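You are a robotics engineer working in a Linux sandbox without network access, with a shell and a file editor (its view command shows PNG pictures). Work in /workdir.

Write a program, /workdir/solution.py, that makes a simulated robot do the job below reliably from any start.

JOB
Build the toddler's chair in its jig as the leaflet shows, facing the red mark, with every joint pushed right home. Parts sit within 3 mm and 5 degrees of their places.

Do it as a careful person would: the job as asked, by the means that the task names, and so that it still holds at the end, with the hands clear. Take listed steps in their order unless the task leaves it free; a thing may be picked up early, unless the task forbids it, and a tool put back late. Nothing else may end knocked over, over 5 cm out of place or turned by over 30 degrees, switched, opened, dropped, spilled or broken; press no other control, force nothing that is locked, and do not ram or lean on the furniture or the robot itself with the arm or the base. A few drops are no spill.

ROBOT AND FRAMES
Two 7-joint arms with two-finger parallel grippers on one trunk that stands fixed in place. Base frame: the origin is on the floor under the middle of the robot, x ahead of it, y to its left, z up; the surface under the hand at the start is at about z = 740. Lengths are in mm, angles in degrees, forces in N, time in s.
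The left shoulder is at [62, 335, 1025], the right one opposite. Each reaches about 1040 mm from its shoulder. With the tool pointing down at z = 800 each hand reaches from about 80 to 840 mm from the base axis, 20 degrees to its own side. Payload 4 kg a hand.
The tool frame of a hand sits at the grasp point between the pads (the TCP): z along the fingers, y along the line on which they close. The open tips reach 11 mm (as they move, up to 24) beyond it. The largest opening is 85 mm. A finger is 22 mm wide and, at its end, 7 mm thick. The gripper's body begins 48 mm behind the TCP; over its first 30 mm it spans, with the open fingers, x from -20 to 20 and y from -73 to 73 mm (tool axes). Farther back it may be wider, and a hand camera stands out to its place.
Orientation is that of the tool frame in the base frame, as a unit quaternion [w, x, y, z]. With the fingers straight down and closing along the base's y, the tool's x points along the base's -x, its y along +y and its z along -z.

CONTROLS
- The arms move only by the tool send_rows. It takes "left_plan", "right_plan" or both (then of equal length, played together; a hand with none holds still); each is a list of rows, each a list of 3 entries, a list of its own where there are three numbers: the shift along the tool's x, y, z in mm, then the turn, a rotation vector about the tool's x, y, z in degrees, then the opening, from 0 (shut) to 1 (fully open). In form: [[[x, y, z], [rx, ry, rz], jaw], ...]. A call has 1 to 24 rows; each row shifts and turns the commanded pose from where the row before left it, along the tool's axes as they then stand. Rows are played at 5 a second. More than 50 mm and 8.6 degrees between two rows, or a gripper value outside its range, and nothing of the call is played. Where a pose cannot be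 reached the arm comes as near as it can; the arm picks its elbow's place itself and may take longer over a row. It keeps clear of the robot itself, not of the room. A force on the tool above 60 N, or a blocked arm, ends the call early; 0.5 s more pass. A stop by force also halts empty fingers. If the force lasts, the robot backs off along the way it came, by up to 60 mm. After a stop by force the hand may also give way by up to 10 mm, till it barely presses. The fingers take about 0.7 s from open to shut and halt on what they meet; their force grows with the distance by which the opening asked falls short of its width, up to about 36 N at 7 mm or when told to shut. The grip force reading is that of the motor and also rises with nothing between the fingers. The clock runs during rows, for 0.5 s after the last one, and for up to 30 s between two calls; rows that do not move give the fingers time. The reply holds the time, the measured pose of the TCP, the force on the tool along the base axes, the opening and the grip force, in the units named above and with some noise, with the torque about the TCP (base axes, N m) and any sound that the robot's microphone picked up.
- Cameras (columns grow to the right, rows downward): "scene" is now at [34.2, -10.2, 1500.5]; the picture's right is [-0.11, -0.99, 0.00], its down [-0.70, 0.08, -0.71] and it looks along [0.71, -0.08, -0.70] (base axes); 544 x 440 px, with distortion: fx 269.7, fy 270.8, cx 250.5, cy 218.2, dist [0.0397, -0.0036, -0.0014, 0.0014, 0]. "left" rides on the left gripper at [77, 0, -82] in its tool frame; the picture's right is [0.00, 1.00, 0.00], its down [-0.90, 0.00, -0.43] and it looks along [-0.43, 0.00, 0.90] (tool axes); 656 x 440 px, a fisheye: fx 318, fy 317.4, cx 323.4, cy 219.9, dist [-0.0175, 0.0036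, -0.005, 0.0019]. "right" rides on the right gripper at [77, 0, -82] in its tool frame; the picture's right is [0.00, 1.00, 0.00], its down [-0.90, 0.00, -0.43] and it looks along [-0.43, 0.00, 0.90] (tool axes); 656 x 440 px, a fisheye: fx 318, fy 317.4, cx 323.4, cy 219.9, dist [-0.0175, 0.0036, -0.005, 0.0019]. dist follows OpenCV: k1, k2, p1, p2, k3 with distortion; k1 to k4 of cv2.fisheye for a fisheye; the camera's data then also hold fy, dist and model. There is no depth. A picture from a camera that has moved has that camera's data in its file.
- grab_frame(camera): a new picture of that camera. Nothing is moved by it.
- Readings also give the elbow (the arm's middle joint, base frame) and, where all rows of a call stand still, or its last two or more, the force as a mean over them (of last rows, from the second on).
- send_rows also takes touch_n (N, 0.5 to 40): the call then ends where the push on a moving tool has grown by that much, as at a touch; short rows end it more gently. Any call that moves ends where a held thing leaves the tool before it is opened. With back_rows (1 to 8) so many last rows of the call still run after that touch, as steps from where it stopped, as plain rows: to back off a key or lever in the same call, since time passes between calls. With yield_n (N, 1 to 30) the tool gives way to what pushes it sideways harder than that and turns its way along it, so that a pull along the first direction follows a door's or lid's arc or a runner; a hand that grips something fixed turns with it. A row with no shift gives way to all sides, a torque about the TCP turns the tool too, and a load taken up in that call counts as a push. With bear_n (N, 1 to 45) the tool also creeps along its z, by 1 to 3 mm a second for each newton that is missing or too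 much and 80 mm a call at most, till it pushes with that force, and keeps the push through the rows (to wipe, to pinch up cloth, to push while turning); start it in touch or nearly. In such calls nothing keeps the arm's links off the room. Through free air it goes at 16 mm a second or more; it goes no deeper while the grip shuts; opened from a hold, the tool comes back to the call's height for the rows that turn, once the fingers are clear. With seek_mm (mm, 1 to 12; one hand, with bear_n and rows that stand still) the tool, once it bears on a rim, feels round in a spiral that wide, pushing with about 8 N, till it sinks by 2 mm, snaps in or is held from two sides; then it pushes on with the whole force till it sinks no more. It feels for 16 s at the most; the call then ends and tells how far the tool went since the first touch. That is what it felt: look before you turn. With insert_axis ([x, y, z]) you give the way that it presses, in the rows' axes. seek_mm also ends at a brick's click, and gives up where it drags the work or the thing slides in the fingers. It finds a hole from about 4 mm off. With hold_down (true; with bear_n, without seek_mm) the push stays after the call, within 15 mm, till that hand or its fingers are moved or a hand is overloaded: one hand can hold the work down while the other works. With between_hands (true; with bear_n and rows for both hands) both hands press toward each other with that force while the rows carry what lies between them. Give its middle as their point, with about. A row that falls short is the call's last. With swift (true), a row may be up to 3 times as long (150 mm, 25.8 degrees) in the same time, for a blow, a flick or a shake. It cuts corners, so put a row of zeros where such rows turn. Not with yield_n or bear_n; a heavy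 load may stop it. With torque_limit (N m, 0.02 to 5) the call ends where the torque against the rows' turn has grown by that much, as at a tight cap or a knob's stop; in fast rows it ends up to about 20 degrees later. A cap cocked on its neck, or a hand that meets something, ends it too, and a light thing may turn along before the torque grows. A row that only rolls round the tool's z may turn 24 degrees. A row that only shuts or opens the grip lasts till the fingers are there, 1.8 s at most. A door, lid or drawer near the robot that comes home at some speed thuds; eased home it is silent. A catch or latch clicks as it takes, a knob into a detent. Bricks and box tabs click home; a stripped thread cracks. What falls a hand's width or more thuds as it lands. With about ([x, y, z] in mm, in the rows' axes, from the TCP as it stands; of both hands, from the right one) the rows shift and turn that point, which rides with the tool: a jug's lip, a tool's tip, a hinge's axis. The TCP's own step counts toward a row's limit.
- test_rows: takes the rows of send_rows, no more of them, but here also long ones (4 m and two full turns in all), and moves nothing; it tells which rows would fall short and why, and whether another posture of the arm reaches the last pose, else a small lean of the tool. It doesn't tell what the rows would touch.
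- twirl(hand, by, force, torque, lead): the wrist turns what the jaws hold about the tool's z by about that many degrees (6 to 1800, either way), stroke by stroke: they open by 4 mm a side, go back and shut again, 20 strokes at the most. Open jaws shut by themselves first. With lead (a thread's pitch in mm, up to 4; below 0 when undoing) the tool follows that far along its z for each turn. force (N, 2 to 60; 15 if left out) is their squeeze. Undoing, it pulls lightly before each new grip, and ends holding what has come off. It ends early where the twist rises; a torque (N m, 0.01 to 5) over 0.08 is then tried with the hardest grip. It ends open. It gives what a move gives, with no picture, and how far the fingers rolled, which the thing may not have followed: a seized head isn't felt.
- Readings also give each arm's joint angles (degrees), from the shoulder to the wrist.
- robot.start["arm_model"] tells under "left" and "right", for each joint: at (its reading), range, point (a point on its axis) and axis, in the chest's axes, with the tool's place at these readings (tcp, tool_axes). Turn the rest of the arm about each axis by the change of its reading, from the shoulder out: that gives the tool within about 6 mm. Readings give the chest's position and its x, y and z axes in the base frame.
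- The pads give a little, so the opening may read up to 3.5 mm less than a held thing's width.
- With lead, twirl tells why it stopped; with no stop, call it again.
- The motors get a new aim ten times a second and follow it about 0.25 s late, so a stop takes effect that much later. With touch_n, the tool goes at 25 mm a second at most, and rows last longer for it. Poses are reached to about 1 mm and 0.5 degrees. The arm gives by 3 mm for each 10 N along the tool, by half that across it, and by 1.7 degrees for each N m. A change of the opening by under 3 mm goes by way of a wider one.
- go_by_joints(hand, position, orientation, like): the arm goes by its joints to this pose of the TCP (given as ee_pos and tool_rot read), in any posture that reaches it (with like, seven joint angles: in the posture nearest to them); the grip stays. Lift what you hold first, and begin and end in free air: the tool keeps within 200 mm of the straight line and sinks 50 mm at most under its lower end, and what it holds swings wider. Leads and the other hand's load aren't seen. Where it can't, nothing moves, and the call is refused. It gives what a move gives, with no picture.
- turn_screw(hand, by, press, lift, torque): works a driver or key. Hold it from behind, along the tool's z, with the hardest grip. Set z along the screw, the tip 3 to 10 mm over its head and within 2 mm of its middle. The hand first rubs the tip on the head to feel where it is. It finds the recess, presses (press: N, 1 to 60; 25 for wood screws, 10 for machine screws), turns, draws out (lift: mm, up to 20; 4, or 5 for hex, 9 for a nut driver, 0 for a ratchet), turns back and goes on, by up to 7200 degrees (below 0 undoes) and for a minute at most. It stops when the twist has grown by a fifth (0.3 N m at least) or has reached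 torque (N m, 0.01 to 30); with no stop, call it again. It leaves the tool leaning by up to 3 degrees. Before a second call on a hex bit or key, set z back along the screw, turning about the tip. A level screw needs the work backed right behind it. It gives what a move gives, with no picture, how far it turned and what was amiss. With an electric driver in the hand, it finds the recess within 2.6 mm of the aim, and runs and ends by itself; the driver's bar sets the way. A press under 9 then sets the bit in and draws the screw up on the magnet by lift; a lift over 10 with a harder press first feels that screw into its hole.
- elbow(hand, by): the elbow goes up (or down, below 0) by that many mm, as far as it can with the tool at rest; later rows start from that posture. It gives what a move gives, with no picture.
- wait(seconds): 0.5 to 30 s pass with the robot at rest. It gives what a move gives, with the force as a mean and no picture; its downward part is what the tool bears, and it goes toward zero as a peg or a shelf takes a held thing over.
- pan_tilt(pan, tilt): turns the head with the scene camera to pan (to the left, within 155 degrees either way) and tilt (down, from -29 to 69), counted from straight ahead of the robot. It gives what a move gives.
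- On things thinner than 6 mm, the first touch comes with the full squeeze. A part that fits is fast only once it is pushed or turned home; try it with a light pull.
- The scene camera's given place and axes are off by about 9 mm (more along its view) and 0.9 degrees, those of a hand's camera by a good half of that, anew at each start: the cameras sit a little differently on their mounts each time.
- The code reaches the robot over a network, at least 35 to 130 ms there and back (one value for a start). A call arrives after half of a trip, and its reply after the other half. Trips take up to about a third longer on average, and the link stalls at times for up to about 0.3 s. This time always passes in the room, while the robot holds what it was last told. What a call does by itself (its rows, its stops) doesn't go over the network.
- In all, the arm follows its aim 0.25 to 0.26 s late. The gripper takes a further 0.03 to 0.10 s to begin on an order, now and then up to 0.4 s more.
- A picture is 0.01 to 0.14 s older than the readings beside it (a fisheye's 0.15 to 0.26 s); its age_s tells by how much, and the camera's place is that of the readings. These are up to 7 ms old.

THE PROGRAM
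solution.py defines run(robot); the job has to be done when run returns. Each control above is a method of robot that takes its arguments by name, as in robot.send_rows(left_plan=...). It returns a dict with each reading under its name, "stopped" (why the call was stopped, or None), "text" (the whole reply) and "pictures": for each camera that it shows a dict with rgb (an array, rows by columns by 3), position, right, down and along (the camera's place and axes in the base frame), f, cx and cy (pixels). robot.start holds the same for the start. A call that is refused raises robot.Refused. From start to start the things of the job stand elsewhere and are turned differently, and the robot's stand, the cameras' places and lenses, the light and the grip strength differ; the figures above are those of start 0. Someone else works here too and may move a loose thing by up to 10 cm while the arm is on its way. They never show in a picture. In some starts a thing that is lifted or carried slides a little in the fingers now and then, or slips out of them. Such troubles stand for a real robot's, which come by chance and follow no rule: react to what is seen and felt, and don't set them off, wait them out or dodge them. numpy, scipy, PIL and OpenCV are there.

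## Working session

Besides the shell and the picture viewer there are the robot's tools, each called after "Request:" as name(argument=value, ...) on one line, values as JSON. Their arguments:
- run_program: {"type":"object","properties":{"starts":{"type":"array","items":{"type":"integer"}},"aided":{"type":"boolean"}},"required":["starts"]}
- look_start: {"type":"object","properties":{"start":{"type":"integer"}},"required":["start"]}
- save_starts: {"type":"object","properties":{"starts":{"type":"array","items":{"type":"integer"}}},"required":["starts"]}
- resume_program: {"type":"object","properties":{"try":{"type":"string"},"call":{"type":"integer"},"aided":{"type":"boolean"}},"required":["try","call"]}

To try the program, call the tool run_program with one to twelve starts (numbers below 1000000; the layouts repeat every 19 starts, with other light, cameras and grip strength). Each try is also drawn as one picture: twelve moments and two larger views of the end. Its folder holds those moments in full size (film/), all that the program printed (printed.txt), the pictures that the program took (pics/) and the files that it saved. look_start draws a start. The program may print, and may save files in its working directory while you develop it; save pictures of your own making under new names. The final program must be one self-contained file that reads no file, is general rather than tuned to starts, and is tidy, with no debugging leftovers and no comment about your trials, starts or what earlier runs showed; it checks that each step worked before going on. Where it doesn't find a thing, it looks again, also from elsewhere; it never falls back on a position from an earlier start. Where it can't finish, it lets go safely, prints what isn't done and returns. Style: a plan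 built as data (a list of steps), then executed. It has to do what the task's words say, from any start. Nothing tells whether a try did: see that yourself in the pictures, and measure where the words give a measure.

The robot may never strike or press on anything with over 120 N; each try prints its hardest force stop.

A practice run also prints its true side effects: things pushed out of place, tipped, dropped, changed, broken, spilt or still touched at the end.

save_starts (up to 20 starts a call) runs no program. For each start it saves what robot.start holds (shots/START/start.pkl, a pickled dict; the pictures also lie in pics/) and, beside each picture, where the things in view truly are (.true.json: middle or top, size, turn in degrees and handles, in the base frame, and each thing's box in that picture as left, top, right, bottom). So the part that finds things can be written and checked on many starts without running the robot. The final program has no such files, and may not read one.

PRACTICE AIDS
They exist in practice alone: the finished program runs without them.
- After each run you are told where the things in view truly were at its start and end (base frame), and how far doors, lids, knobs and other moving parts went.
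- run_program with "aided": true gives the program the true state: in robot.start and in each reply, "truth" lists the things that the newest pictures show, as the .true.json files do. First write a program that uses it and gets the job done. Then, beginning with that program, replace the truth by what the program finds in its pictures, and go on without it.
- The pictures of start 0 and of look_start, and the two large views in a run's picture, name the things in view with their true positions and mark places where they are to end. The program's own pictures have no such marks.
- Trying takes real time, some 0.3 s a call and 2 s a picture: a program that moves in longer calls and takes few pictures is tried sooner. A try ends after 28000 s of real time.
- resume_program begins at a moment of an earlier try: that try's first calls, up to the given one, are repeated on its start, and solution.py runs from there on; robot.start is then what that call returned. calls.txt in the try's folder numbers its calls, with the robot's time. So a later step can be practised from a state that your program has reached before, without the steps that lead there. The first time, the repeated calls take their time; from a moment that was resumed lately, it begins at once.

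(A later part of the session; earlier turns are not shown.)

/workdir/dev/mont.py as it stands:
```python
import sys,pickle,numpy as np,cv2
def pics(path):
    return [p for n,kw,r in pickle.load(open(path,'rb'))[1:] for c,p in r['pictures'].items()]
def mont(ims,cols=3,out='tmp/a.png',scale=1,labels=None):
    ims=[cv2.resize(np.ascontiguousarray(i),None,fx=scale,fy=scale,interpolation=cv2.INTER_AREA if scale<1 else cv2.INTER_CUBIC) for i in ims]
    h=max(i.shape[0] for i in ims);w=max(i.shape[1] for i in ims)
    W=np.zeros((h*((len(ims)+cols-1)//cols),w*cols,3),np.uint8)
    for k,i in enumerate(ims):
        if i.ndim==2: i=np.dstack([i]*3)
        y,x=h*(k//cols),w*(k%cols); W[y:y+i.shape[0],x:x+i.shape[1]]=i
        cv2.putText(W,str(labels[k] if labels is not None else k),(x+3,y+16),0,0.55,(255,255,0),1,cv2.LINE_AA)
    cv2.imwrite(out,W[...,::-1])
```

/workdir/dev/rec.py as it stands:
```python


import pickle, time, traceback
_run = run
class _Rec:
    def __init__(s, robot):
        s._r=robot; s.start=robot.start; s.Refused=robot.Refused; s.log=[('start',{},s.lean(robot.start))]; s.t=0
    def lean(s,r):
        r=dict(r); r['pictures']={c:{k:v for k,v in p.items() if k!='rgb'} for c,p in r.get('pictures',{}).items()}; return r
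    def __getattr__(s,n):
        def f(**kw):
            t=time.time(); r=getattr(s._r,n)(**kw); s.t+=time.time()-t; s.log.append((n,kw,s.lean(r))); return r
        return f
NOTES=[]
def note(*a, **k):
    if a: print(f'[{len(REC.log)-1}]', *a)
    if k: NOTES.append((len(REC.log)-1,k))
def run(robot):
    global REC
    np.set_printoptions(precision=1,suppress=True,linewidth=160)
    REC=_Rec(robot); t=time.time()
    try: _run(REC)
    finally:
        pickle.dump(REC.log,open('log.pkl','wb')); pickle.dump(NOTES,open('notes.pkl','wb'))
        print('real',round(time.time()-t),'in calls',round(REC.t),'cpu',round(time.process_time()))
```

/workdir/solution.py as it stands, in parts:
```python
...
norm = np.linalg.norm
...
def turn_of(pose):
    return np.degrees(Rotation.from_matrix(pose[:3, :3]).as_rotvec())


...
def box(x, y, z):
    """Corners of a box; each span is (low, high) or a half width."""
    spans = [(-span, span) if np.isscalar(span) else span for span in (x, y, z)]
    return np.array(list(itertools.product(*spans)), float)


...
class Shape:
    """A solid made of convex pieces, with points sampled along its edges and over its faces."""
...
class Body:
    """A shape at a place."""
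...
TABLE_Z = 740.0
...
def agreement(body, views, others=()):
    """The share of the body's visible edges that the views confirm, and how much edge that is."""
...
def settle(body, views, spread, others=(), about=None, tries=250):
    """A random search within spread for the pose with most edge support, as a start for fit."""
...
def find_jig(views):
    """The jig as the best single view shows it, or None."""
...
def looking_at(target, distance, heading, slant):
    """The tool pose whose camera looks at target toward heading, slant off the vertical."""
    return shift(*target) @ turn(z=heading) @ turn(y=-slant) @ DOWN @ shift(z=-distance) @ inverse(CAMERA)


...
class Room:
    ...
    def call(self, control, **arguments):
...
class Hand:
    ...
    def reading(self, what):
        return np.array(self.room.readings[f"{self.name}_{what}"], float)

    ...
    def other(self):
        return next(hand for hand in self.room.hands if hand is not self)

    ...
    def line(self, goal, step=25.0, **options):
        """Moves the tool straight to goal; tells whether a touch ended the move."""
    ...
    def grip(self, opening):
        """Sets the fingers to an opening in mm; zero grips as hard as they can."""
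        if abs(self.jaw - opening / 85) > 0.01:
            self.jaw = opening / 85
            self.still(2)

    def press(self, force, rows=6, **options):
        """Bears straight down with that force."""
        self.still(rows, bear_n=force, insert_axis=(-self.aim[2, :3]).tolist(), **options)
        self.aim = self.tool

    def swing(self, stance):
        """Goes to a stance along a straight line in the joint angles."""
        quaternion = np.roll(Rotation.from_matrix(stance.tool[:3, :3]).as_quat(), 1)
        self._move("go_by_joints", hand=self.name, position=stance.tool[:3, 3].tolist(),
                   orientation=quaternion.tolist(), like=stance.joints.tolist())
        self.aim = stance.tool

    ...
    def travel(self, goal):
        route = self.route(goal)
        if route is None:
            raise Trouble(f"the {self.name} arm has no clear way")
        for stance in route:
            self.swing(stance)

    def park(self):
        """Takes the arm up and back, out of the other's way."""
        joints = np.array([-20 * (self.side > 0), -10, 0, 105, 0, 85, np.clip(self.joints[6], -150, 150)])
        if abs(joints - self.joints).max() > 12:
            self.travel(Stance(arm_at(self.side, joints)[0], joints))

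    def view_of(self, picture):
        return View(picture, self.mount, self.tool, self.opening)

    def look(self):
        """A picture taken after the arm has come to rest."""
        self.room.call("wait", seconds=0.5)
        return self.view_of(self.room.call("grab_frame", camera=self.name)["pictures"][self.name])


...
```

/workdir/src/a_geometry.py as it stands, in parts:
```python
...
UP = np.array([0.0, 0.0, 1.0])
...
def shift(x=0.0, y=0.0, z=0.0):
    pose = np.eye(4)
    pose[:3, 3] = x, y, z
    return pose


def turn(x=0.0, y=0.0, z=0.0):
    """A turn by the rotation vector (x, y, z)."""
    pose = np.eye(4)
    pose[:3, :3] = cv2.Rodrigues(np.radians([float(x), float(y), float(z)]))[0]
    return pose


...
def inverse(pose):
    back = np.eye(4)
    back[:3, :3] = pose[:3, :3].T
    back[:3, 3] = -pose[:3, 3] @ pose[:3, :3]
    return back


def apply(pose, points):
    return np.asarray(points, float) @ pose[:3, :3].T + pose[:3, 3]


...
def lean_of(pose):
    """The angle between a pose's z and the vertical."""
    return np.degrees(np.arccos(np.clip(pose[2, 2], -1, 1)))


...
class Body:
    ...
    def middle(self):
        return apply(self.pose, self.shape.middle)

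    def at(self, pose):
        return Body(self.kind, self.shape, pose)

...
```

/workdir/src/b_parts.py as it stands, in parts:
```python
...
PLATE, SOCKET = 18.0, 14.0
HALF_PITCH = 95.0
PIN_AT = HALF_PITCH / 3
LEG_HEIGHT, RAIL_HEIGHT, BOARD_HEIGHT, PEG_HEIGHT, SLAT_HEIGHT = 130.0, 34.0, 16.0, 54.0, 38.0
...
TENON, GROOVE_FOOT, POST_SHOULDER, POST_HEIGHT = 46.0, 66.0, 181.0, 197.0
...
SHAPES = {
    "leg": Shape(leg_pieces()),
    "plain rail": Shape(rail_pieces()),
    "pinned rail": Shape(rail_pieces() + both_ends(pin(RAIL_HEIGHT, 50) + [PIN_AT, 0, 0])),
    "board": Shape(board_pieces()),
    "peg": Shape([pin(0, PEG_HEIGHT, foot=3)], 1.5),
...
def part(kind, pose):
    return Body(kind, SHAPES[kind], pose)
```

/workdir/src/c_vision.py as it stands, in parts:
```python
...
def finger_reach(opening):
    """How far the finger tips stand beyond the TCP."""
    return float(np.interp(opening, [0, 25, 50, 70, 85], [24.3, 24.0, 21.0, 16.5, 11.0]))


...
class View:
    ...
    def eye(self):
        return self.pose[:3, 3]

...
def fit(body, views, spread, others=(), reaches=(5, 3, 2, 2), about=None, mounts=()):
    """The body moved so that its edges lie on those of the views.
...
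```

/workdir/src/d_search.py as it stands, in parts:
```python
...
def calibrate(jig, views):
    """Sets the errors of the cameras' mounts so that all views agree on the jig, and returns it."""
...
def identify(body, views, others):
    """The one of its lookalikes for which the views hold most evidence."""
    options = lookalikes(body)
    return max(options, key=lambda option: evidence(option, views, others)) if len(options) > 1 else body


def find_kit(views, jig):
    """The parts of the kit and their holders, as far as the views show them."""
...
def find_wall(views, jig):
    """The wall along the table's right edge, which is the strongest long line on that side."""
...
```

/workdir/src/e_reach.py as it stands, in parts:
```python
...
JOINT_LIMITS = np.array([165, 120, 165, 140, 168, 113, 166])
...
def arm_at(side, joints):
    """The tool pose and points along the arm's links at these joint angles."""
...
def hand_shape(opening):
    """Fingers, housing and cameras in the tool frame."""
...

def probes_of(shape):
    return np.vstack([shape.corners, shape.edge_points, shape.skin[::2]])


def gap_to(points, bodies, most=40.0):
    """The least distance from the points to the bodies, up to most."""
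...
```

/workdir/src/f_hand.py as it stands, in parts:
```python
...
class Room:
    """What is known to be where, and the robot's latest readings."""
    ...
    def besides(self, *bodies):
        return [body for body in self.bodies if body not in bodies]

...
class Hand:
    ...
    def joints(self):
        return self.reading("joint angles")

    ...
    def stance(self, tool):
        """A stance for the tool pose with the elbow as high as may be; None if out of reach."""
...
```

```bash
cd /workdir; cat > src/g_plan.py <<'E'
# ---------------------------------------------------------------------------- the leaflet's steps

@dataclass(eq=False)
class Step:
    """One part to fit."""
    name: str
    kind: str
    at: tuple           # x, y, z and heading of its place, from the middle of the jig's plate
    depth: float        # how far it slides from meeting its joint till it is home
    early: float = 0.0  # how far short of home the fingers must let go, for want of room
    pushes: tuple = ()  # the points of the part on which it is pushed home after that

    def place(self, jig):
        return jig.pose @ shift(z=PLATE) @ shift(*self.at[:3]) @ turn(z=self.at[3])


BACK, FRONT, LEFT, RIGHT = HALF_PITCH, -HALF_PITCH, HALF_PITCH, -HALF_PITCH
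RAIL_FOOT = LEG_HEIGHT - RAIL_HEIGHT
SEAT = LEG_HEIGHT + BOARD_HEIGHT
POST_FOOT = SEAT - TENON
GROOVE = POST_SHOULDER - GROOVE_FOOT
BOARD_ENDS = ((-70, 0, BOARD_HEIGHT), (70, 0, BOARD_HEIGHT))
PEG_HEAD = ((0, 0, PEG_HEIGHT),)

PLAN = [
    Step("back left leg", "leg", (BACK, LEFT, 0, 180), SOCKET),
    Step("back right leg", "leg", (BACK, RIGHT, 0, 90), SOCKET),
    Step("front left leg", "leg", (FRONT, LEFT, 0, 270), SOCKET),
    Step("front right leg", "leg", (FRONT, RIGHT, 0, 0), SOCKET),
    Step("back rail", "plain rail", (BACK, 0, RAIL_FOOT, 90), RAIL_HEIGHT),
    Step("front rail", "plain rail", (FRONT, 0, RAIL_FOOT, 90), RAIL_HEIGHT),
    Step("left rail", "pinned rail", (0, LEFT, RAIL_FOOT, 0), RAIL_HEIGHT),
    Step("right rail", "pinned rail", (0, RIGHT, RAIL_FOOT, 0), RAIL_HEIGHT),
    Step("second board", "board", (-PIN_AT, 0, LEG_HEIGHT, 90), BOARD_HEIGHT, 0, BOARD_ENDS),
    Step("third board", "board", (PIN_AT, 0, LEG_HEIGHT, 90), BOARD_HEIGHT, 9, BOARD_ENDS),
    Step("back board", "board", (BACK, 0, LEG_HEIGHT, 90), 9, 9),
    Step("front board", "board", (FRONT, 0, LEG_HEIGHT, 90), 9, 9),
    Step("left peg", "peg", (FRONT, LEFT, SEAT - PEG_HEIGHT, 0), PEG_HEIGHT, 24, PEG_HEAD),
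    Step("right peg", "peg", (FRONT, RIGHT, SEAT - PEG_HEIGHT, 0), PEG_HEIGHT, 24, PEG_HEAD),
    Step("left post", "post", (BACK, LEFT, POST_FOOT, 270), TENON),
    Step("right post", "post", (BACK, RIGHT, POST_FOOT, 90), TENON),
    *(Step(f"{name} slat", "slat", (BACK, 0, POST_FOOT + GROOVE_FOOT + i * SLAT_HEIGHT, 90),
           GROOVE + 16 - i * SLAT_HEIGHT) for i, name in enumerate(("lowest", "middle", "highest"))),
    Step("top rail", "top rail", (BACK, 0, POST_FOOT + POST_SHOULDER, 90), POST_HEIGHT - POST_SHOULDER),
]


E
cat > src/h_grasp.py <<'E'
# ---------------------------------------------------------------------------- choosing grasps

ACROSS = {"x": turn(z=90), "y": np.eye(4), "z": turn(x=90)}

# For each kind: the axes across which it is gripped, how far the pads reach past the spot, and
# the spots as (x, z, cost).
RAIL_HOLDS = [("y", 12, [(0, 17, 0), (-25, 17, 2), (25, 17, 2), (-58, 17, 9), (58, 17, 9)]),
              ("z", 5, [(0, 17, 0), (-58, 17, 2), (58, 17, 2)])]
HOLDS = {
    "leg": [("xy", 14, [(0, 90, 0), (0, 110, 1), (0, 65, 1), (0, 25, 2)])],
    "plain rail": RAIL_HOLDS,
    "pinned rail": RAIL_HOLDS,
    "board": [("y", -0.5, [(0, 8, 0), (-15, 8, 3), (15, 8, 3)]), ("z", 0, [(-60, 8, 2), (60, 8, 2)])],
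    "peg": [("xy", 9, [(0, 43, 0)]), ("xy", 3, [(0, 44, 1), (0, 6, 2)])],
    "post": [("xy", 10, [(0, 150, 0), (0, 110, 1), (0, 70, 2)])],
    "slat": [("y", 10, [(0, 19, 0), (-12, 19, 1), (12, 19, 1), (-24, 19, 3), (24, 19, 3)]),
             ("z", 2, [(-38, 19, 1), (38, 19, 1)])],
    "top rail": [("y", 16, [(0, 26, 0), (-20, 26, 2), (20, 26, 2)]), ("z", 8, [(0, 26, 0), (-103, 16, 4), (103, 16, 4)])],
}
ROOM_TO_PICK, ROOM_TO_RELEASE = 14.0, 6.0
LEAST_GAP = 1.0


@dataclass(eq=False)
class Grasp:
    """The tool's pose in the frame of a part, and the part's width there."""
    pose: np.ndarray
    width: float
    cost: float


@functools.cache
def grasps_of(kind):
    grasps = []
    for axes, bite, spots in HOLDS[kind]:
        for axis, (x, z, cost) in itertools.product(axes, spots):
            spot = shift(x, 0, z) @ ACROSS[axis]
            near = apply(inverse(spot), SHAPES[kind].edge_points)
            width = np.ptp(near[abs(SHAPES[kind].edge_points[:, 0] - x) < 19.5 - 8 * (axis == "z"), 1])
            for pitch, flip in itertools.product(np.arange(-180, 180, 7.5), (0, 180)):
                slant = np.radians(abs((pitch + 45) % 90 - 45))
                tip = (bite - 11 * np.sin(slant)) / np.cos(slant)
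                pose = spot @ turn(y=pitch) @ turn(z=flip) @ shift(z=tip - finger_reach(width))
                grasps.append(Grasp(pose, width, cost))
    return grasps


def symmetries(kind):
    """The turns that leave a part as it was."""
    yaws = {"leg": (0,), "post": (0,), "peg": (0, 90, 180, 270)}.get(kind, (0, 180))
    turns = [turn(z=yaw) for yaw in yaws]
    if kind in ("plain rail", "board", "slat", "peg"):
        turns += [pose @ shift(z=SHAPES[kind].high[2]) @ turn(x=180) for pose in turns]
    return turns


def slant_of(tool):
    """The angle between the fingers and straight down."""
    return 180 - lean_of(tool)


@dataclass(eq=False)
class Approach:
    """A straight way down from hover to a tool pose."""
    hover: Stance
    tool: np.ndarray
    cost: float


def approach(hand, tool, height, opening, bodies, least_gap=LEAST_GAP):
    """The approach from height over the tool pose; None if it is out of reach or blocked."""
    low = hand.stance(tool)
    hover = low and hand.stance(shift(z=height) @ tool)
    if not hover or abs(hover.joints - low.joints).max() > 50:
        return None
    probes, gap = apply(tool, probes_of(hand_shape(round(opening)))), 15.0
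    for z in np.arange(0, height, 12):
        gap = hand.room.gap(probes + z * UP, bodies, gap)
        if gap < least_gap:
            return None
    if min(hand.room.gap(arm_at(hand.side, stance.joints)[1], bodies, 60) for stance in (low, hover)) < 60:
        return None
    strain = max(0.0, (abs(low.joints) - JOINT_LIMITS).max() + 10) + max(0.0, 30 - hover.joints[3])
    return Approach(hover, tool, 8 / (gap + 1) + strain / 8)


def pick_approach(hand, body, grasp, roll=0.0):
    """With a roll the fingers close askew, and the part rights itself between them."""
    tool = body.pose @ shift(*body.shape.middle) @ turn(x=roll) @ shift(*-body.shape.middle) @ grasp.pose
    opening = min(85.0, grasp.width + ROOM_TO_PICK + 0.6 * abs(roll))
    top = apply(body.pose, body.shape.corners)[:, 2].max()
    way = approach(hand, tool, max(50.0, top - tool[2, 3] + 40), opening, hand.room.besides(body))
    if way and gap_to(apply(tool, probes_of(hand_shape(round(opening)))), [body]) > 3:
        way.opening = opening
        return way
    return None


def place_approach(hand, step, place, grasp, bodies):
    """The best approach that brings the part so held to its place, and the place as then meant."""
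    ways = []
    for symmetry in symmetries(step.kind):
        tool = shift(z=step.early) @ place @ symmetry @ grasp.pose
        way = slant_of(tool) < 62 and approach(hand, tool, step.depth - step.early + 22,
                                               grasp.width + ROOM_TO_RELEASE, bodies)
        if way:
            way.cost += slant_of(tool) / 10
            way.place = place @ symmetry
            ways.append(way)
    return min(ways, key=lambda way: way.cost, default=None)


def plan_carry(room, step, place, parts):
    """The cheapest way for one hand to carry one of the parts to its place."""
    options = []
    for body, grasp in itertools.product(parts, grasps_of(step.kind)):
        slant = slant_of(body.pose @ grasp.pose)
        if slant < 62 and abs((body.pose @ grasp.pose)[2, 1]) < 0.5:
            for roll in (0, -8, 8, -16, 16, -24, 24) if "rail" in step.kind or step.kind == "slat" else (0,):
                options.append((grasp.cost + slant / 20 + abs(roll) / 2, body, grasp, roll))
    best, least = None, np.inf
    for cost, body, grasp, roll in sorted(options, key=lambda option: option[0]):
        for hand in room.hands:
            pick = cost < least and pick_approach(hand, body, grasp, roll)
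            put = pick and place_approach(hand, step, place, grasp, room.besides(body))
            if put:
                total = cost + pick.cost + put.cost + abs(pick.hover.joints - put.hover.joints).max() / 90
                if total < least:
                    best, least = (hand, body, grasp, pick, put, roll, total), total
    return best


E
sed -i 's/^def probes_of(shape):/@functools.cache\ndef probes_of(shape):/' src/e_reach.py
cat > dev/t10.py <<'E'
exec(open('dev/h.py').read())
class R: pass
for s in map(int,sys.argv[1:]):
    r=R(); r.start=pickle.load(open(f'shots/{s}/start.pkl','rb')); room=Room(r)
    room.bodies=[part(k,p) for k,p in pickle.load(open(f'tmp/kit{s}.pkl','rb'))]
    jig=room.bodies[0]
    if s in (6,14): room.bodies=[b for b in room.bodies if b.kind!='leaflet']+[part('leaflet',jig.pose@shift(280,200))]
    loose=list(room.bodies); t=time.time(); out=[]
    for st in PLAN:
        P=[b for b in loose if b.kind==st.kind]
        c=plan_carry(room,st,st.place(jig),P)
        if c:
            hand,b,g,pick,put,roll,total=c
            if total>7: out.append(f"{st.name}:{hand.name[0]} s{slant_of(put.tool):.0f} r{roll} g{g.cost} ={total:.0f}")
        else: b=P[0]; out.append(f"{st.name}:NONE {b.middle[:2].round()}")
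        loose.remove(b); b.pose=st.place(jig)
    print(s,jig.middle[:2].round(),round(time.time()-t),' | '.join(out))
E
export OMP_NUM_THREADS=1; python dev/t10.py 0 1 2 3 4 5 6 7 8 > tmp/o1 2>&1 & python dev/t10.py 9 10 11 12 13 14 15 16 17 18 > tmp/o2 2>&1; wait; cat tmp/o1 tmp/o2
```

```text
0 [580. -45.] 22 left post:r s45 r0 g0 =11 | lowest slat:NONE [ 752. -268.] | middle slat:r s30 r-8 g1 =13 | highest slat:r s30 r-16 g0 =16 | top rail:l s37 r8 g0 =13
1 [579.   5.] 17 lowest slat:NONE [ 767. -294.] | middle slat:r s30 r16 g1 =18 | highest slat:NONE [ 856. -289.] | top rail:l s38 r16 g0 =16
2 [530.   5.] 16 front board:NONE [682. 314.] | lowest slat:r s22 r0 g3 =10 | highest slat:r s22 r8 g0 =9
3 [630.   5.] 16 back board:r s30 r0 g0 =8 | front board:NONE [785. 373.] | left post:NONE [ 725. -430.] | lowest slat:NONE [ 822. -229.] | middle slat:NONE [ 865. -221.] | highest slat:NONE [ 908. -213.] | top rail:NONE [855. 304.]
4 [530.   5.] 14 lowest slat:r s22 r0 g3 =10 | middle slat:r s15 r8 g0 =10 | highest slat:r s22 r16 g0 =15
5 [530. 105.] 26 front right leg:r s45 r0 g0 =13 | left post:r s37 r0 g0 =8 | lowest slat:l s15 r16 g1 =16 | middle slat:r s30 r8 g1 =13 | highest slat:r s30 r16 g0 =16
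6 [580. -45.] 19 left rail:r s37 r0 g0 =10 | right rail:r s45 r-8 g2 =19 | left post:r s37 r0 g0 =9 | lowest slat:NONE [ 780. -315.] | middle slat:r s30 r0 g1 =9 | highest slat:r s30 r16 g0 =16 | top rail:l s38 r8 g0 =12
7 [530. 105.] 22 right rail:NONE [851. -88.] | left post:r s37 r0 g0 =8 | lowest slat:l s8 r8 g0 =9 | middle slat:r s30 r0 g1 =8 | highest slat:r s30 r0 g0 =7
8 [531.   5.] 20 right rail:r s37 r0 g0 =9 | lowest slat:r s22 r0 g3 =10
9 [530.   5.] 22 right rail:NONE [877. -88.] | lowest slat:r s22 r0 g3 =10
10 [580.   5.] 15 lowest slat:NONE [ 811. -212.] | middle slat:r s30 r0 g1 =11 | highest slat:r s37 r-8 g0 =13 | top rail:l s30 r-16 g0 =18
11 [579.   5.] 16 lowest slat:NONE [ 744. -256.] | middle slat:r s30 r0 g1 =11 | highest slat:r s30 r-8 g1 =15 | top rail:l s30 r-8 g0 =14
12 [530. 105.] 23 front rail:NONE [599. -44.] | right rail:NONE [893. -74.] | left post:r s45 r0 g0 =10 | lowest slat:l s8 r16 g0 =13 | middle slat:r s30 r0 g1 =8 | highest slat:r s30 r0 g0 =7
13 [580. 105.] 16 left post:NONE [ 795. -341.] | lowest slat:NONE [850. -46.] | middle slat:NONE [891. -62.] | highest slat:r s45 r-16 g1 =20 | top rail:l s30 r0 g0 =8
14 [630.   5.] 17 right rail:NONE [837. -66.] | back board:r s30 r0 g0 =8 | front board:l s7 r0 g0 =8 | left post:r s52 r0 g0 =11 | lowest slat:NONE [ 785. -269.] | middle slat:NONE [ 829. -272.] | highest slat:NONE [ 873. -275.] | top rail:NONE [857. 293.]
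15 [580. -45.] 18 right rail:NONE [ 879. -518.] | front board:l s0 r0 g3 =9 | lowest slat:NONE [ 775. -320.] | middle slat:r s30 r16 g1 =17 | highest slat:NONE [ 864. -318.] | top rail:l s38 r-8 g0 =14
16 [530.   5.] 21 right rail:l s30 r0 g0 =7 | lowest slat:r s22 r0 g3 =10
17 [530.   5.] 20 left post:r s30 r0 g0 =8 | lowest slat:r s22 r0 g3 =10
18 [530.   5.] 20 right rail:r s30 r0 g0 =7 | lowest slat:r s22 r0 g3 =10
```

```bash
cd /workdir; cat > src/i_build.py <<'E'
# ---------------------------------------------------------------------------- building

# Survey views: how far ahead, how far to the hand's side of the jig, distance, and slant.
SURVEY = {"right": [(430, 0, 370, 5), (430, 330, 390, 0), (660, 460, 390, 0), (840, 380, 390, -15),
                    (840, 100, 390, -15), (560, 170, 370, 0)],
          "left": [(480, 330, 390, 0), (780, 330, 390, -10), (860, 100, 390, -20)]}
# Close views of the jig: how far before its middle, distance, heading and slant.
CLOSE_VIEWS = [(40, 250, 270, 35), (0, 260, 180, 0), (40, 230, 90, 25)]


def survey(room):
    views = [hand.view_of(room.robot.start["pictures"][hand.name]) for hand in room.hands]
    jig = find_jig(views)
    x, y, _ = jig.middle
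    unknown = Body("unknown", Shape([box((300, 1200), 700, (TABLE_Z, TABLE_Z + 205))], 500), np.eye(4))
    room.bodies = [unknown]
    for hand in room.hands[::-1]:
        hand.other.park()
        for ahead, aside, distance, slant in SURVEY[hand.name]:
            stance = hand.stance(looking_at([ahead, y + hand.side * aside, 760], distance, 180, slant))
            if stance:
                hand.travel(stance)
                views.append(hand.look())
        for before, distance, heading, slant in CLOSE_VIEWS:
            stance = hand.stance(looking_at([x - before, y, 760], distance, hand.side * heading, slant))
            if stance:
                hand.swing(stance)
                views.append(hand.look())
    room.jig = calibrate(jig, views)
    room.loose = find_kit(views, room.jig)
    room.bodies = [room.jig, find_wall(views, room.jig)] + room.loose
    room.views = views
    note('survey', len(views), len(room.loose), state=state_of(room))


def hone(hand, goal):
    for _ in range(3):
        error = goal[:3, 3] - hand.tool[:3, 3]
        twist = turn_of(inverse(hand.tool) @ goal)
        if norm(error[:2]) < 0.4 and abs(error[2]) < 1 and norm(twist) < 0.3:
            break
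        hand.line(shift(*error) @ hand.aim @ turn(*twist))
    note('honed', _, goal[:3, 3] - hand.tool[:3, 3], turn_of(inverse(hand.tool) @ goal))


def off(a, b):
    d = inverse(b) @ a
    return np.r_[a[:3, 3] - b[:3, 3], b[:3,:3] @ turn_of(d)]


def do_step(room, step):
    place = step.place(room.jig)
    hand, body, grasp, pick, put, roll, total = plan_carry(room, step, place, [b for b in room.loose if b.kind == step.kind])
    note('==', step.name, hand.name, body.middle, 'slant', round(slant_of(put.tool)), 'roll', roll, state=state_of(room))
    hand.other.park()
    hand.travel(pick.hover)
    hand.grip(85)
    view = hand.look()
    seen = fit(body, [view], [3, 3, 0, 0, 0, 3], room.besides(body))
    seen = identify(seen, room.views + [view], room.besides(body))
    note('seen', off(seen.pose, body.pose), np.round(100*agreement(seen, [view], room.besides(body))[0]))
    changed = norm(turn_of(inverse(seen.pose) @ body.pose)) > 30
    body.pose = seen.pose
    if changed:
        return do_step(room, step)
    pick = pick_approach(hand, body, grasp, roll)
    hand.grip(pick.opening)
    hand.line(pick.tool, 10)
    hone(hand, pick.tool)
    hand.grip(0)
    expected = inverse(hand.tool) @ body.pose
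    hand.load = body.at(inverse(grasp.pose))
    room.bodies.remove(body); room.loose.remove(body)
    hand.line(pick.hover.tool, 10)
    hand.travel(put.hover)
    view = hand.look()
    held = fit(body.at(hand.tool @ hand.load.pose), [view], [3, 0.5, 3, 0.5, 3, 0.5], room.bodies, about=hand.tool)
    note('held', hand.opening, off(inverse(hand.tool) @ held.pose, hand.load.pose), 'expected', off(expected, hand.load.pose), np.round(100*agreement(held, [view], room.bodies)[0]))
    hand.load = body.at(inverse(hand.tool) @ held.pose)
    home = put.place @ inverse(hand.load.pose)
    def where(w): note(w, off(hand.tool @ hand.load.pose, put.place), hand.reading('ft_force'), room.readings.get('heard') or '')
    hand.line(shift(z=step.depth + 4) @ home)
    hone(hand, shift(z=step.depth + 4) @ home)
    touched = hand.line(shift(z=step.early - step.depth - 4 - (0 if step.early else 2)) @ hand.aim, 4, touch_n=8)
    where('touched' if touched else 'in')
    if not step.early:
        hand.press(30); where('pressed')
    hand.load = None
    hand.grip(grasp.width + ROOM_TO_RELEASE)
    body.pose = place
    room.bodies.append(body)
    top = place[2, 3] + body.shape.high[2] + step.early
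    hand.line(shift(z=max(put.hover.tool[2, 3], top + 40) - hand.aim[2, 3]) @ hand.aim, 15)
    def check():
        hand.grip(85)
        view = hand.look()
        seen = fit(settle(body, [view], [2, 2, 2 + step.early, 0, 0, 1], room.besides(body)), [view], [2, 2, 4, 2, 2, 2], room.besides(body))
        note('placed', off(seen.pose, place), np.round(100*agreement(seen, [view], room.besides(body))[0]))
    check()
    for point in step.pushes:
        hand.grip(0)
        tool = hand.aim.copy(); tool[:3, 3] = apply(place, point)
        tool = tool @ shift(z=-finger_reach(0))
        hand.line(shift(z=step.early + 12) @ tool)
        hand.line(shift(z=-2) @ tool, 4, touch_n=8)
        note('push touch', hand.tool[2, 3] - tool[2, 3], hand.reading('ft_force'))
        hand.press(30)
        note('push', hand.tool[2, 3] - tool[2, 3], hand.reading('ft_force'), room.readings.get('heard') or '')
        hand.line(shift(z=step.early + 25) @ tool)
    if step.pushes: check()


def state_of(room):
    return dict(bodies=[(b.kind, b.pose.tolist(), b in room.loose) for b in room.bodies], mounts=[h.mount.error.tolist() for h in room.hands])


def run(robot):
    room = Room(robot)
    if RESUME:
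        room.bodies = [part(k, np.array(p)) for k, p, l in RESUME['bodies']]
        room.loose = [b for b, x in zip(room.bodies, RESUME['bodies']) if x[2]]
        room.jig = room.bodies[0]; room.views = []
        for h, m in zip(room.hands, RESUME['mounts']): h.mount.error = np.array(m)
    else:
        survey(room)
    for step in PLAN[len(room.bodies) - 2 - len(room.loose):]:
        do_step(room, step)
    for hand in room.hands:
        hand.park()
E
cat > dev/mk.py <<'E'
"""mk.py [run_dir step_name_or_index] builds a dev solution.py"""
import sys,glob,pickle
s=''.join(open(f).read() for f in sorted(glob.glob('/workdir/src/[a-y]_*.py')))
res=None
if len(sys.argv)>1:
    N=[(c,k['state']) for c,k in pickle.load(open(sys.argv[1]+'/notes.pkl','rb')) if 'state' in k]
    c,res=[x for x in N if x[0]<=int(sys.argv[2])][-1]; print('state of call',c)
open('/workdir/solution.py','w').write(s+open('/workdir/dev/rec.py').read()+f'\nDEBUG=False\nRESUME={res!r}\n')
E
python dev/mk.py; head -c 600 runs/007_start0/calls.txt
```

```text
1 5.8 s go_by_joints
2 11.2 s go_by_joints
3 12.3 s wait
4 12.4 s grab_frame
5 17.1 s go_by_joints
6 18.2 s wait
7 18.3 s grab_frame
8 21.4 s go_by_joints
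9 22.5 s wait
10 22.6 s grab_frame
11 25.2 s go_by_joints
12 26.4 s wait
13 26.5 s grab_frame
14 28.5 s go_by_joints
15 29.7 s wait
16 29.8 s grab_frame
17 33.3 s go_by_joints
18 34.4 s wait
19 34.6 s grab_frame
20 37.3 s go_by_joints
21 38.5 s wait
22 38.6 s grab_frame
23 42.9 s go_by_joints
24 44.0 s wait
25 44.2 s grab_frame
26 45.6 s go_by_joints
27 46.8 s wait
28 46.9 s grab_frame
29 50.7 s go_by_joints
30 51.8 s wait
31 52.0 s grab_fra
```

Request:
run_program(starts=[18,16], aided=true)

```text
start 18: the program crashed; ended at 492 s after 289 calls; force stops 0; side effects: none; picture: runs/010_start18/film.png
truly, at the start (base frame, mm): slotted leg middle [406.0, -218.0, 805.0], turned 76.0 degrees; slotted leg middle [404.0, -283.0, 805.0], turned -151.0 degrees; slotted leg middle [403.0, -357.0, 805.0], turned -97.0 degrees; slotted leg middle [447.0, -428.0, 805.0], turned 2.0 degrees; plain rail middle [469.0, -286.0, 757.0], turned -81.0 degrees; plain rail middle [525.0, -252.0, 757.0], turned -94.0 degrees; pinned rail middle [588.0, -233.0, 765.0], turned -74.0 degrees; pinned rail middle [910.0, -251.0, 765.0], turned -161.0 degrees; seat board middle [389.0, 335.0, 748.0], turned -90.0 degrees; seat board middle [485.0, 290.0, 748.0], turned -86.0 degrees; seat board middle [585.0, 349.0, 748.0], turned -96.0 degrees; seat board middle [676.0, 285.0, 748.0], turned -90.0 degrees; square peg middle [531.0, -449.0, 793.0], turned -83.0 degrees; square peg middle [585.0, -442.0, 793.0], turned -83.0 degrees; grooved post middle [660.0, -434.0, 844.0], turned -83.0 degrees; grooved post middle [724.0, -426.0, 844.0], turned 97.0 degrees
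truly, at the end (base frame, mm): slotted leg middle [625.0, 100.0, 823.0], turned 180.0 degrees; slotted leg middle [435.0, 100.0, 823.0], turned -90.0 degrees; slotted leg middle [435.0, -90.0, 823.0], turned 0.0 degrees; slotted leg middle [625.0, -90.0, 823.0], turned 90.0 degrees; plain rail middle [435.0, 5.0, 871.0], turned 90.0 degrees; plain rail middle [625.0, 5.0, 871.0], turned -90.0 degrees; pinned rail middle [531.0, 99.0, 879.0], turned 0.0 degrees; pinned rail middle [530.0, -91.0, 879.0], turned 180.0 degrees; seat board middle [408.0, 313.0, 748.0], turned -87.0 degrees; seat board middle [485.0, 290.0, 748.0], turned -86.0 degrees; seat board middle [498.0, 5.0, 896.0], turned -90.0 degrees; seat board middle [676.0, 285.0, 748.0], turned -90.0 degrees; square peg middle [531.0, -449.0, 793.0], turned -83.0 degrees; square peg middle [585.0, -442.0, 793.0], turned -83.0 degrees; grooved post middle [660.0, -434.0, 844.0], turned -83.0 degrees; grooved post middle [724.0, -426.0, 844.0], turned 97.0 degrees
09.7 -250.5  765. ] slant 30 roll 0
[221] seen [-0.4 -0.4  0.   0.   0.  -0. ] 77.0
[226] honed 2 [-0.2 -0.5 -0.7] [0.2 0.1 0.4]
[232] held 18.0 [-1.8 -0.3  3.7  0.3  0.2  0.1] expected [-0.7  0.3  0.6  0.1  0.1  0.2] 61.0
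[233] honed 0 [-0.1  0.1 -0.2] [-0.1 -0.1 -0.2]
[234] in [ 0.4  0.7  0.2  0.2  0.  -0.1] [ 0.  -1.5  6.1] 
[235] pressed [ 2.3  0.9 -3.4  0.5 -1.3 -0.3] [-5.5 -5.  26.7] 
[240] placed [ 0.7  0.3  0.2  0.3 -0.  -0.1] 74.0
[240] == second board left [585.1 349.  748. ] slant 0 roll 0
[244] seen [-0.1  0.3 -0.   0.  -0.   0. ] 68.0
[249] honed 2 [0.1 0.2 0.2] [ 0.1 -0.4  0.2]
[256] held 55.7 [-0.3  0.2  0.3 -0.1 -0.2  0.2] expected [-0.5 -0.1 -1.4  0.1 -0.4  0.2] 56.0
[258] honed 1 [-0.1 -0.3  0.2] [-0.  -0.1 -0.1]
[259] in [ 0.2 -0.5 -1.5 -0.3  0.1 -0.2] [0.1 0.2 2.5] 
[260] pressed [ 0.7 -2.  -9.  -0.5 -0.4 -0.2] [-3.3  3.3 20.7] 
[265] placed [ 0.6 -0.1 -0.8  0.1 -0.2  0. ] 79.0
[268] push touch -0.2774046731516364 [-0.5  0.5  1.4]
[269] push -0.4774046731516819 [-5.9  4.  29.4] 
[272] push touch 0.422595441943713 [-0.5  0.5  0.4]
[273] push -0.577404558056287 [-6.1  3.3 29.6] 
[277] placed [ 0.   0.1 -0.9 -0.  -0.5  0. ] 75.0
[277] == third board right [389.2 335.1 748. ] slant 7 roll 0
[281] seen [ 0.1 -0.  -0.   0.   0.   0.1] 66.0
[286] honed 2 [ 0.1  0.2 -0.6] [-0.2 -0.4 -0.4]
real 365 in calls 306 cpu 59
Traceback (most recent call last):
  File "solution.py", line 1333, in run
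    try: _run(REC)
         ~~~~^^^^^
  File "solution.py", line 1309, in run
    do_step(room, step)
    ~~~~~~~^^^^^^^^^^^^
  File "solution.py", line 1257, in do_step
    hand.travel(put.hover)
    ~~~~~~~~~~~^^^^^^^^^^^
  File "solution.py", line 987, in travel
    self.swing(stance)
    ~~~~~~~~~~^^^^^^^^
  File "solution.py", line 946, in swing
    self._move("go_by_joints", hand=self.name, position=stance.tool[:3, 3].tolist(),
    ~~~~~~~~~~^^^^^^^^^^^^^^^^^^^^^^^^^^^^^^^^^^^^^^^^^^^^^^^^^^^^^^^^^^^^^^^^^^^^^^
  File "solution.py", line 909, in _move
    raise Slipped(f"the {self.load.kind} slipped out of the {self.name} hand")
<run_path>.Slipped: the board slipped out of the right hand

start 16: the program crashed; ended at 120 s after 49 calls; force stops 0; side effects: none; picture: runs/010_start16/film.png
truly, at the start (base frame, mm): slotted leg middle [465.0, -417.0, 805.0], turned 126.0 degrees; slotted leg middle [386.0, -283.0, 805.0], turned 119.0 degrees; slotted leg middle [380.0, -395.0, 805.0], turned -110.0 degrees; slotted leg middle [413.0, -525.0, 805.0], turned 44.0 degrees; plain rail middle [730.0, -514.0, 757.0], turned 2.0 degrees; plain rail middle [491.0, -279.0, 757.0], turned -123.0 degrees; pinned rail middle [797.0, -87.0, 765.0], turned -56.0 degrees; pinned rail middle [584.0, -247.0, 765.0], turned -95.0 degrees; seat board middle [392.0, 309.0, 748.0], turned -92.0 degrees; seat board middle [473.0, 314.0, 748.0], turned -92.0 degrees; seat board middle [593.0, 315.0, 748.0], turned -90.0 degrees; seat board middle [675.0, 317.0, 748.0], turned -87.0 degrees; square peg middle [567.0, -427.0, 793.0], turned -89.0 degrees; square peg middle [622.0, -425.0, 793.0], turned -89.0 degrees; grooved post middle [697.0, -423.0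, 844.0], turned -89.0 degrees; grooved post middle [762.0, -422.0, 844.0], turned 91.0 degrees
truly, at the end (base frame, mm): slotted leg middle [465.0, -417.0, 805.0], turned 126.0 degrees; slotted leg middle [386.0, -283.0, 805.0], turned 119.0 degrees; slotted leg middle [380.0, -395.0, 805.0], turned -110.0 degrees; slotted leg middle [413.0, -525.0, 805.0], turned 44.0 degrees; plain rail middle [730.0, -514.0, 757.0], turned 2.0 degrees; plain rail middle [491.0, -279.0, 757.0], turned -123.0 degrees; pinned rail middle [797.0, -87.0, 765.0], turned -56.0 degrees; pinned rail middle [584.0, -247.0, 765.0], turned -95.0 degrees; seat board middle [392.0, 309.0, 748.0], turned -92.0 degrees; seat board middle [473.0, 314.0, 748.0], turned -92.0 degrees; seat board middle [593.0, 315.0, 748.0], turned -90.0 degrees; seat board middle [675.0, 317.0, 748.0], turned -87.0 degrees; square peg middle [567.0, -427.0, 793.0], turned -89.0 degrees; square peg middle [622.0, -425.0, 793.0], turned -89.0 degrees; grooved post middle [697.0, -423.0, 844.0], turned -89.0 degrees; grooved post middle [762.0, -422.0, 844.0], turned 91.0 degrees
[47] survey 17 23
[47] == back left leg left [ 385.6 -283.9  805. ] slant 0 roll 0
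real 107 in calls 57 cpu 48
Traceback (most recent call last):
  File "solution.py", line 1333, in run
    try: _run(REC)
         ~~~~^^^^^
  File "solution.py", line 1309, in run
    do_step(room, step)
    ~~~~~~~^^^^^^^^^^^^
  File "solution.py", line 1238, in do_step
    hand.travel(pick.hover)
    ~~~~~~~~~~~^^^^^^^^^^^^
  File "solution.py", line 987, in travel
    self.swing(stance)
    ~~~~~~~~~~^^^^^^^^
  File "solution.py", line 946, in swing
    self._move("go_by_joints", hand=self.name, position=stance.tool[:3, 3].tolist(),
    ~~~~~~~~~~^^^^^^^^^^^^^^^^^^^^^^^^^^^^^^^^^^^^^^^^^^^^^^^^^^^^^^^^^^^^^^^^^^^^^^
  File "solution.py", line 905, in _move
    stopped = self.room.call(control, **arguments)["stopped"]
              ~~~~~~~~~~~~~~^^^^^^^^^^^^^^^^^^^^^^
  File "solution.py", line 835, in call
    raise Trouble(f"{control} was refused: {refusal}") from None
<run_path>.Trouble: go_by_joints was refused: it found no way there; nothing moved
```

```bash
cd /workdir; grep -v honed runs/010_start18/printed.txt | head -50; python - <<'E'
import pickle
L=pickle.load(open('/workdir/runs/010_start18/log.pkl','rb'))
for i in (235,260,269): print(L[i][2]['text'][:330].replace('\n',' | '), L[i][2]['time_s']-L[i-1][2]['time_s'])
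for i in range(284,290): print(i,L[i][0],L[i][2]['time_s'],L[i][2]['right_ee_pos'],L[i][2]['right_opening'],L[i][2]['stopped'])
E
```

```text
[47] survey 17 23
[47] == back left leg left [ 405.5 -218.1  805. ] slant 0 roll 0
[51] seen [-0.1  0.5 -0.   0.  -0.   0.3] 61.0
[61] held 39.7 [ 1.  -0.9 -0.3  0.5  0.3  0. ] expected [ 1.  -1.  -0.4  0.2  0.5 -0.4] 59.0
[66] in [-0.8  0.   0.2  0.1  0.1 -0.1] [-0.8  0.1  3.3] 
[67] pressed [ 1.  -0.8 -0.  -0.1 -0.2 -0. ] [-7.   4.3 28.6] 
[72] placed [-0.3 -0.1 -0.7 -0.  -0.3 -0.3] 64.0
[72] == back right leg right [ 447.2 -427.5  805. ] slant 0 roll 0
[76] seen [ 0.   0.5 -0.   0.  -0.   0.2] 71.0
[87] held 40.4 [-0.9 -0.6 -1.2  0.2 -0.2  0. ] expected [-1.  -0.7 -1.4  0.1 -0.2 -0.1] 72.0
[92] in [-0.1 -0.8  0.2  0.1 -0.  -0.4] [-0.8  0.9  0.3] 
[93] pressed [ 0.8 -0.6 -0.1 -0.1 -0.1 -0.3] [-9.  -3.4 28.4] 
[98] placed [-0.1 -0.6 -0.6  0.1 -0.3 -0.4] 72.0
[98] == front left leg right [ 404.5 -283.1  805. ] slant 0 roll 0
[101] seen [ 0.1 -0.2 -0.  -0.  -0.   0. ] 58.0
[108] held 39.4 [-0.5  0.3  0.2 -0.1 -0.   0. ] expected [-0.4  0.1  0.2  0.  -0.2  0.2] 72.0
[113] in [ 0.1 -0.1  0.3  0.   0.2  0.3] [-1.1 -0.7  2.8] 
[114] pressed [0.9 0.6 0.1 0.  0.1 0.3] [-4.7 -7.9 28.6] 
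[119] placed [-0.9 -0.3 -0.6 -0.1  1.  -0. ] 73.0
[119] == front right leg right [ 402.4 -356.5  805. ] slant 0 roll 0
[122] seen [ 0.2  0.  -0.  -0.   0.   0.3] 74.0
[132] held 37.9 [-0.9  0.2  2.5  0.   0.6  0.4] expected [-0.1 -0.4  0.3  0.2  0.1  0. ] 35.0
[137] touched [ 0.1  0.2 16.2 -0.3 -0.1  0.2] [-0.2 -0.6  0.9] 
[138] pressed [ 1.2  1.4 15.8 -0.1 -0.3 -0. ] [-6.3 -2.7 29.1] 
[143] placed [ 0.   0.4 -0.9 -0.2 -0.1  0.3] 74.0
[143] == back rail right [ 524.6 -251.1  757. ] slant 0 roll 0
[147] seen [ 0.3 -0.1  0.  -0.  -0.   0.1] 86.0
[158] held 18.1 [-0.1  0.1  1.2  0.2  0.3  0. ] expected [-0.5 -0.8 -0.2  0.2  0.1 -0.2] 70.0
[163] in [ 0.4  0.5 -1.  -0.1  0.2  0.1] [-0.5 -0.4  1.2] 
[164] pressed [ 1.5  1.5 -4.4  0.4 -0.3  0.1] [-6.5 -4.7 26.4] 
[169] placed [ 0.5  0.7 -0.1  0.1 -0.1 -0.1] 76.0
[169] == front rail right [ 468.3 -285.9  757. ] slant 0 roll 0
[173] seen [ 0.1 -0.2 -0.  -0.  -0.   0. ] 86.0
[183] held 17.6 [ 0.8  0.1  2.8 -0.   0.7 -0.1] expected [ 0.1 -0.3  0.9 -0.  -0.  -0.2] 69.0
[186] in [-0.5  1.2 -1.2  0.2 -0.2 -0.1] [0.5 0.  1.4] 
[187] pressed [ 0.7  1.8 -5.2  0.3 -0.3  0. ] [-3.9 -4.2 25.7] 
[192] placed [-0.2 -0.1 -0.6 -0.3  0.4 -0. ] 59.0
[192] == left rail right [ 587.9 -233.2  765. ] slant 0 roll 0
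[198] seen [ 0.1 -0.  -0.   0.   0.   0. ] 76.0
[206] held 18.0 [-0.5 -0.2  0.1  0.2 -0.4  0. ] expected [ 0.2 -0.4  0.2  0.1 -0.1 -0.3] 54.0
[211] in [ 0.2 -0.3  0.1 -0.1 -0.1  0.1] [-0.2  0.   3.3] 
[212] pressed [ 1.8  0.4 -3.1  0.2 -0.4  0.1] [-5.2 -7.2 25.8] 
[217] placed [ 0.7  0.6  0.5 -0.   0.2  0.1] 64.0
[217] == right rail right [ 909.7 -250.5  765. ] slant 30 roll 0
[221] seen [-0.4 -0.4  0.   0.   0.  -0. ] 77.0
[232] held 18.0 [-1.8 -0.3  3.7  0.3  0.2  0.1] expected [-0.7  0.3  0.6  0.1  0.1  0.2] 61.0
[234] in [ 0.4  0.7  0.2  0.2  0.  -0.1] [ 0.  -1.5  6.1] 
[235] pressed [ 2.3  0.9 -3.4  0.5 -1.3 -0.3] [-5.5 -5.  26.7] 
[240] placed [ 0.7  0.3  0.2  0.3 -0.  -0.1] 74.0
[240] == second board left [585.1 349.  748. ] slant 0 roll 0
time_s: 408.3 | left_ee_pos: [285.1, 411.6, 1102.6] | left_tool_rot: [0.0, 0.936, 0.353, 0.001] | left_ft_force: [-0.5, -0.6, 0.3] | left_mean force: [0.06, 0.12, 0.06] | left_torque: [0.02, 0.0, 0.0] | left_opening: 85.4 | left_gripper_force: 0.0 | left_joint angles: [-18.7, -10.1, 1.2, 105.1, 0.3, 84.9, -21.5] | left_elbow: [-9.6, 309.9, 1437.2 1.8000000000000114
time_s: 448.2 | left_ee_pos: [498.8, 3.3, 907.2] | left_tool_rot: [0.001, 0.707, -0.707, 0.007] | left_ft_force: [-3.3, 3.3, 20.7] | left_mean force: [-2.63, 2.92, 18.41] | left_torque: [0.05, 0.13, -0.02] | left_opening: 55.7 | left_gripper_force: 27.9 | left_joint angles: [35.0, 38.4, -2.3, 77.8, 1.3, 63.0, 52.5] | left_elbow: [277.1, 186.4, 13 1.8000000000000114
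time_s: 460.0 | left_ee_pos: [497.7, -63.8, 927.5] | left_tool_rot: [-0.001, 0.708, -0.706, 0.006] | left_ft_force: [-5.9, 4.0, 29.4] | left_mean force: [-5.29, 3.84, 22.17] | left_torque: [0.39, 0.17, 0.06] | left_opening: 0.0 | left_gripper_force: 18.2 | left_joint angles: [40.5, 43.0, -2.9, 64.8, 2.2, 71.5, 46.6] | left_elbow: [283.2, 150.7, 1 1.8000000000000114
284 send_rows 484.9 [388.7, 333.1, 770.5] 70.3 None
285 send_rows 485.6 [388.8, 331.7, 768.8] 70.3 None
286 send_rows 486.4 [389.1, 332.0, 770.0] 70.3 None
287 send_rows 488.1 [389.0, 332.2, 769.4] 55.7 None
288 send_rows 489.7 [388.9, 332.1, 819.5] 55.7 None
289 go_by_joints 492.0 [425.9, 170.5, 1065.2] 0.0 stopped (right hand): the held thing left the tool; the commanded pose is now the measured one
```

View /workdir/runs/010_start18/film.png

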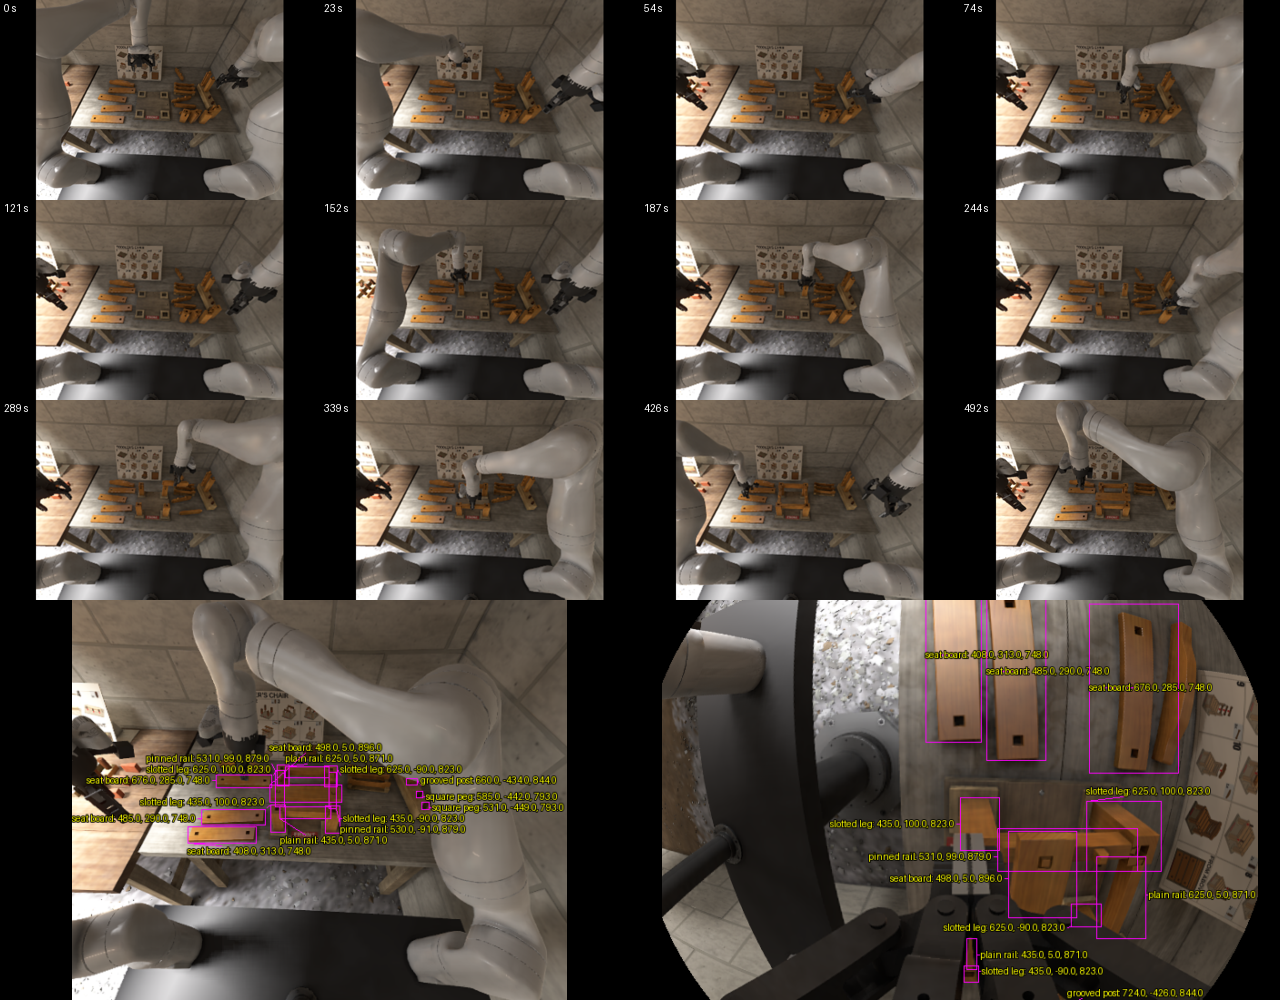

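```bash
cd /workdir; cat > dev/main_pull.py <<'E'
def run(robot):
    room=Room(robot)
    h=min(room.hands,key=lambda h:h.tool[2,3]); h.jaw=0; z=h.tool[2,3]
    def pull():
        for i in range(3):
            h.line(shift(z=3)@h.aim,3); room.call('wait',seconds=0.5); note('pull',round(h.tool[2,3]-z,1),h.reading('mean force'))
    pull()
    for f in (12,24):
        h.press(f,10); note('press',f,round(h.tool[2,3]-z,1),h.reading('ft_force'),room.readings.get('heard'),room.readings['text'][-200:].replace('\n','|'))
        h.line(shift(z=3)@h.aim,3)
        pull()
E
cat src/[a-f]_*.py dev/main_pull.py dev/rec.py > solution.py
```

```text
(no output)
```

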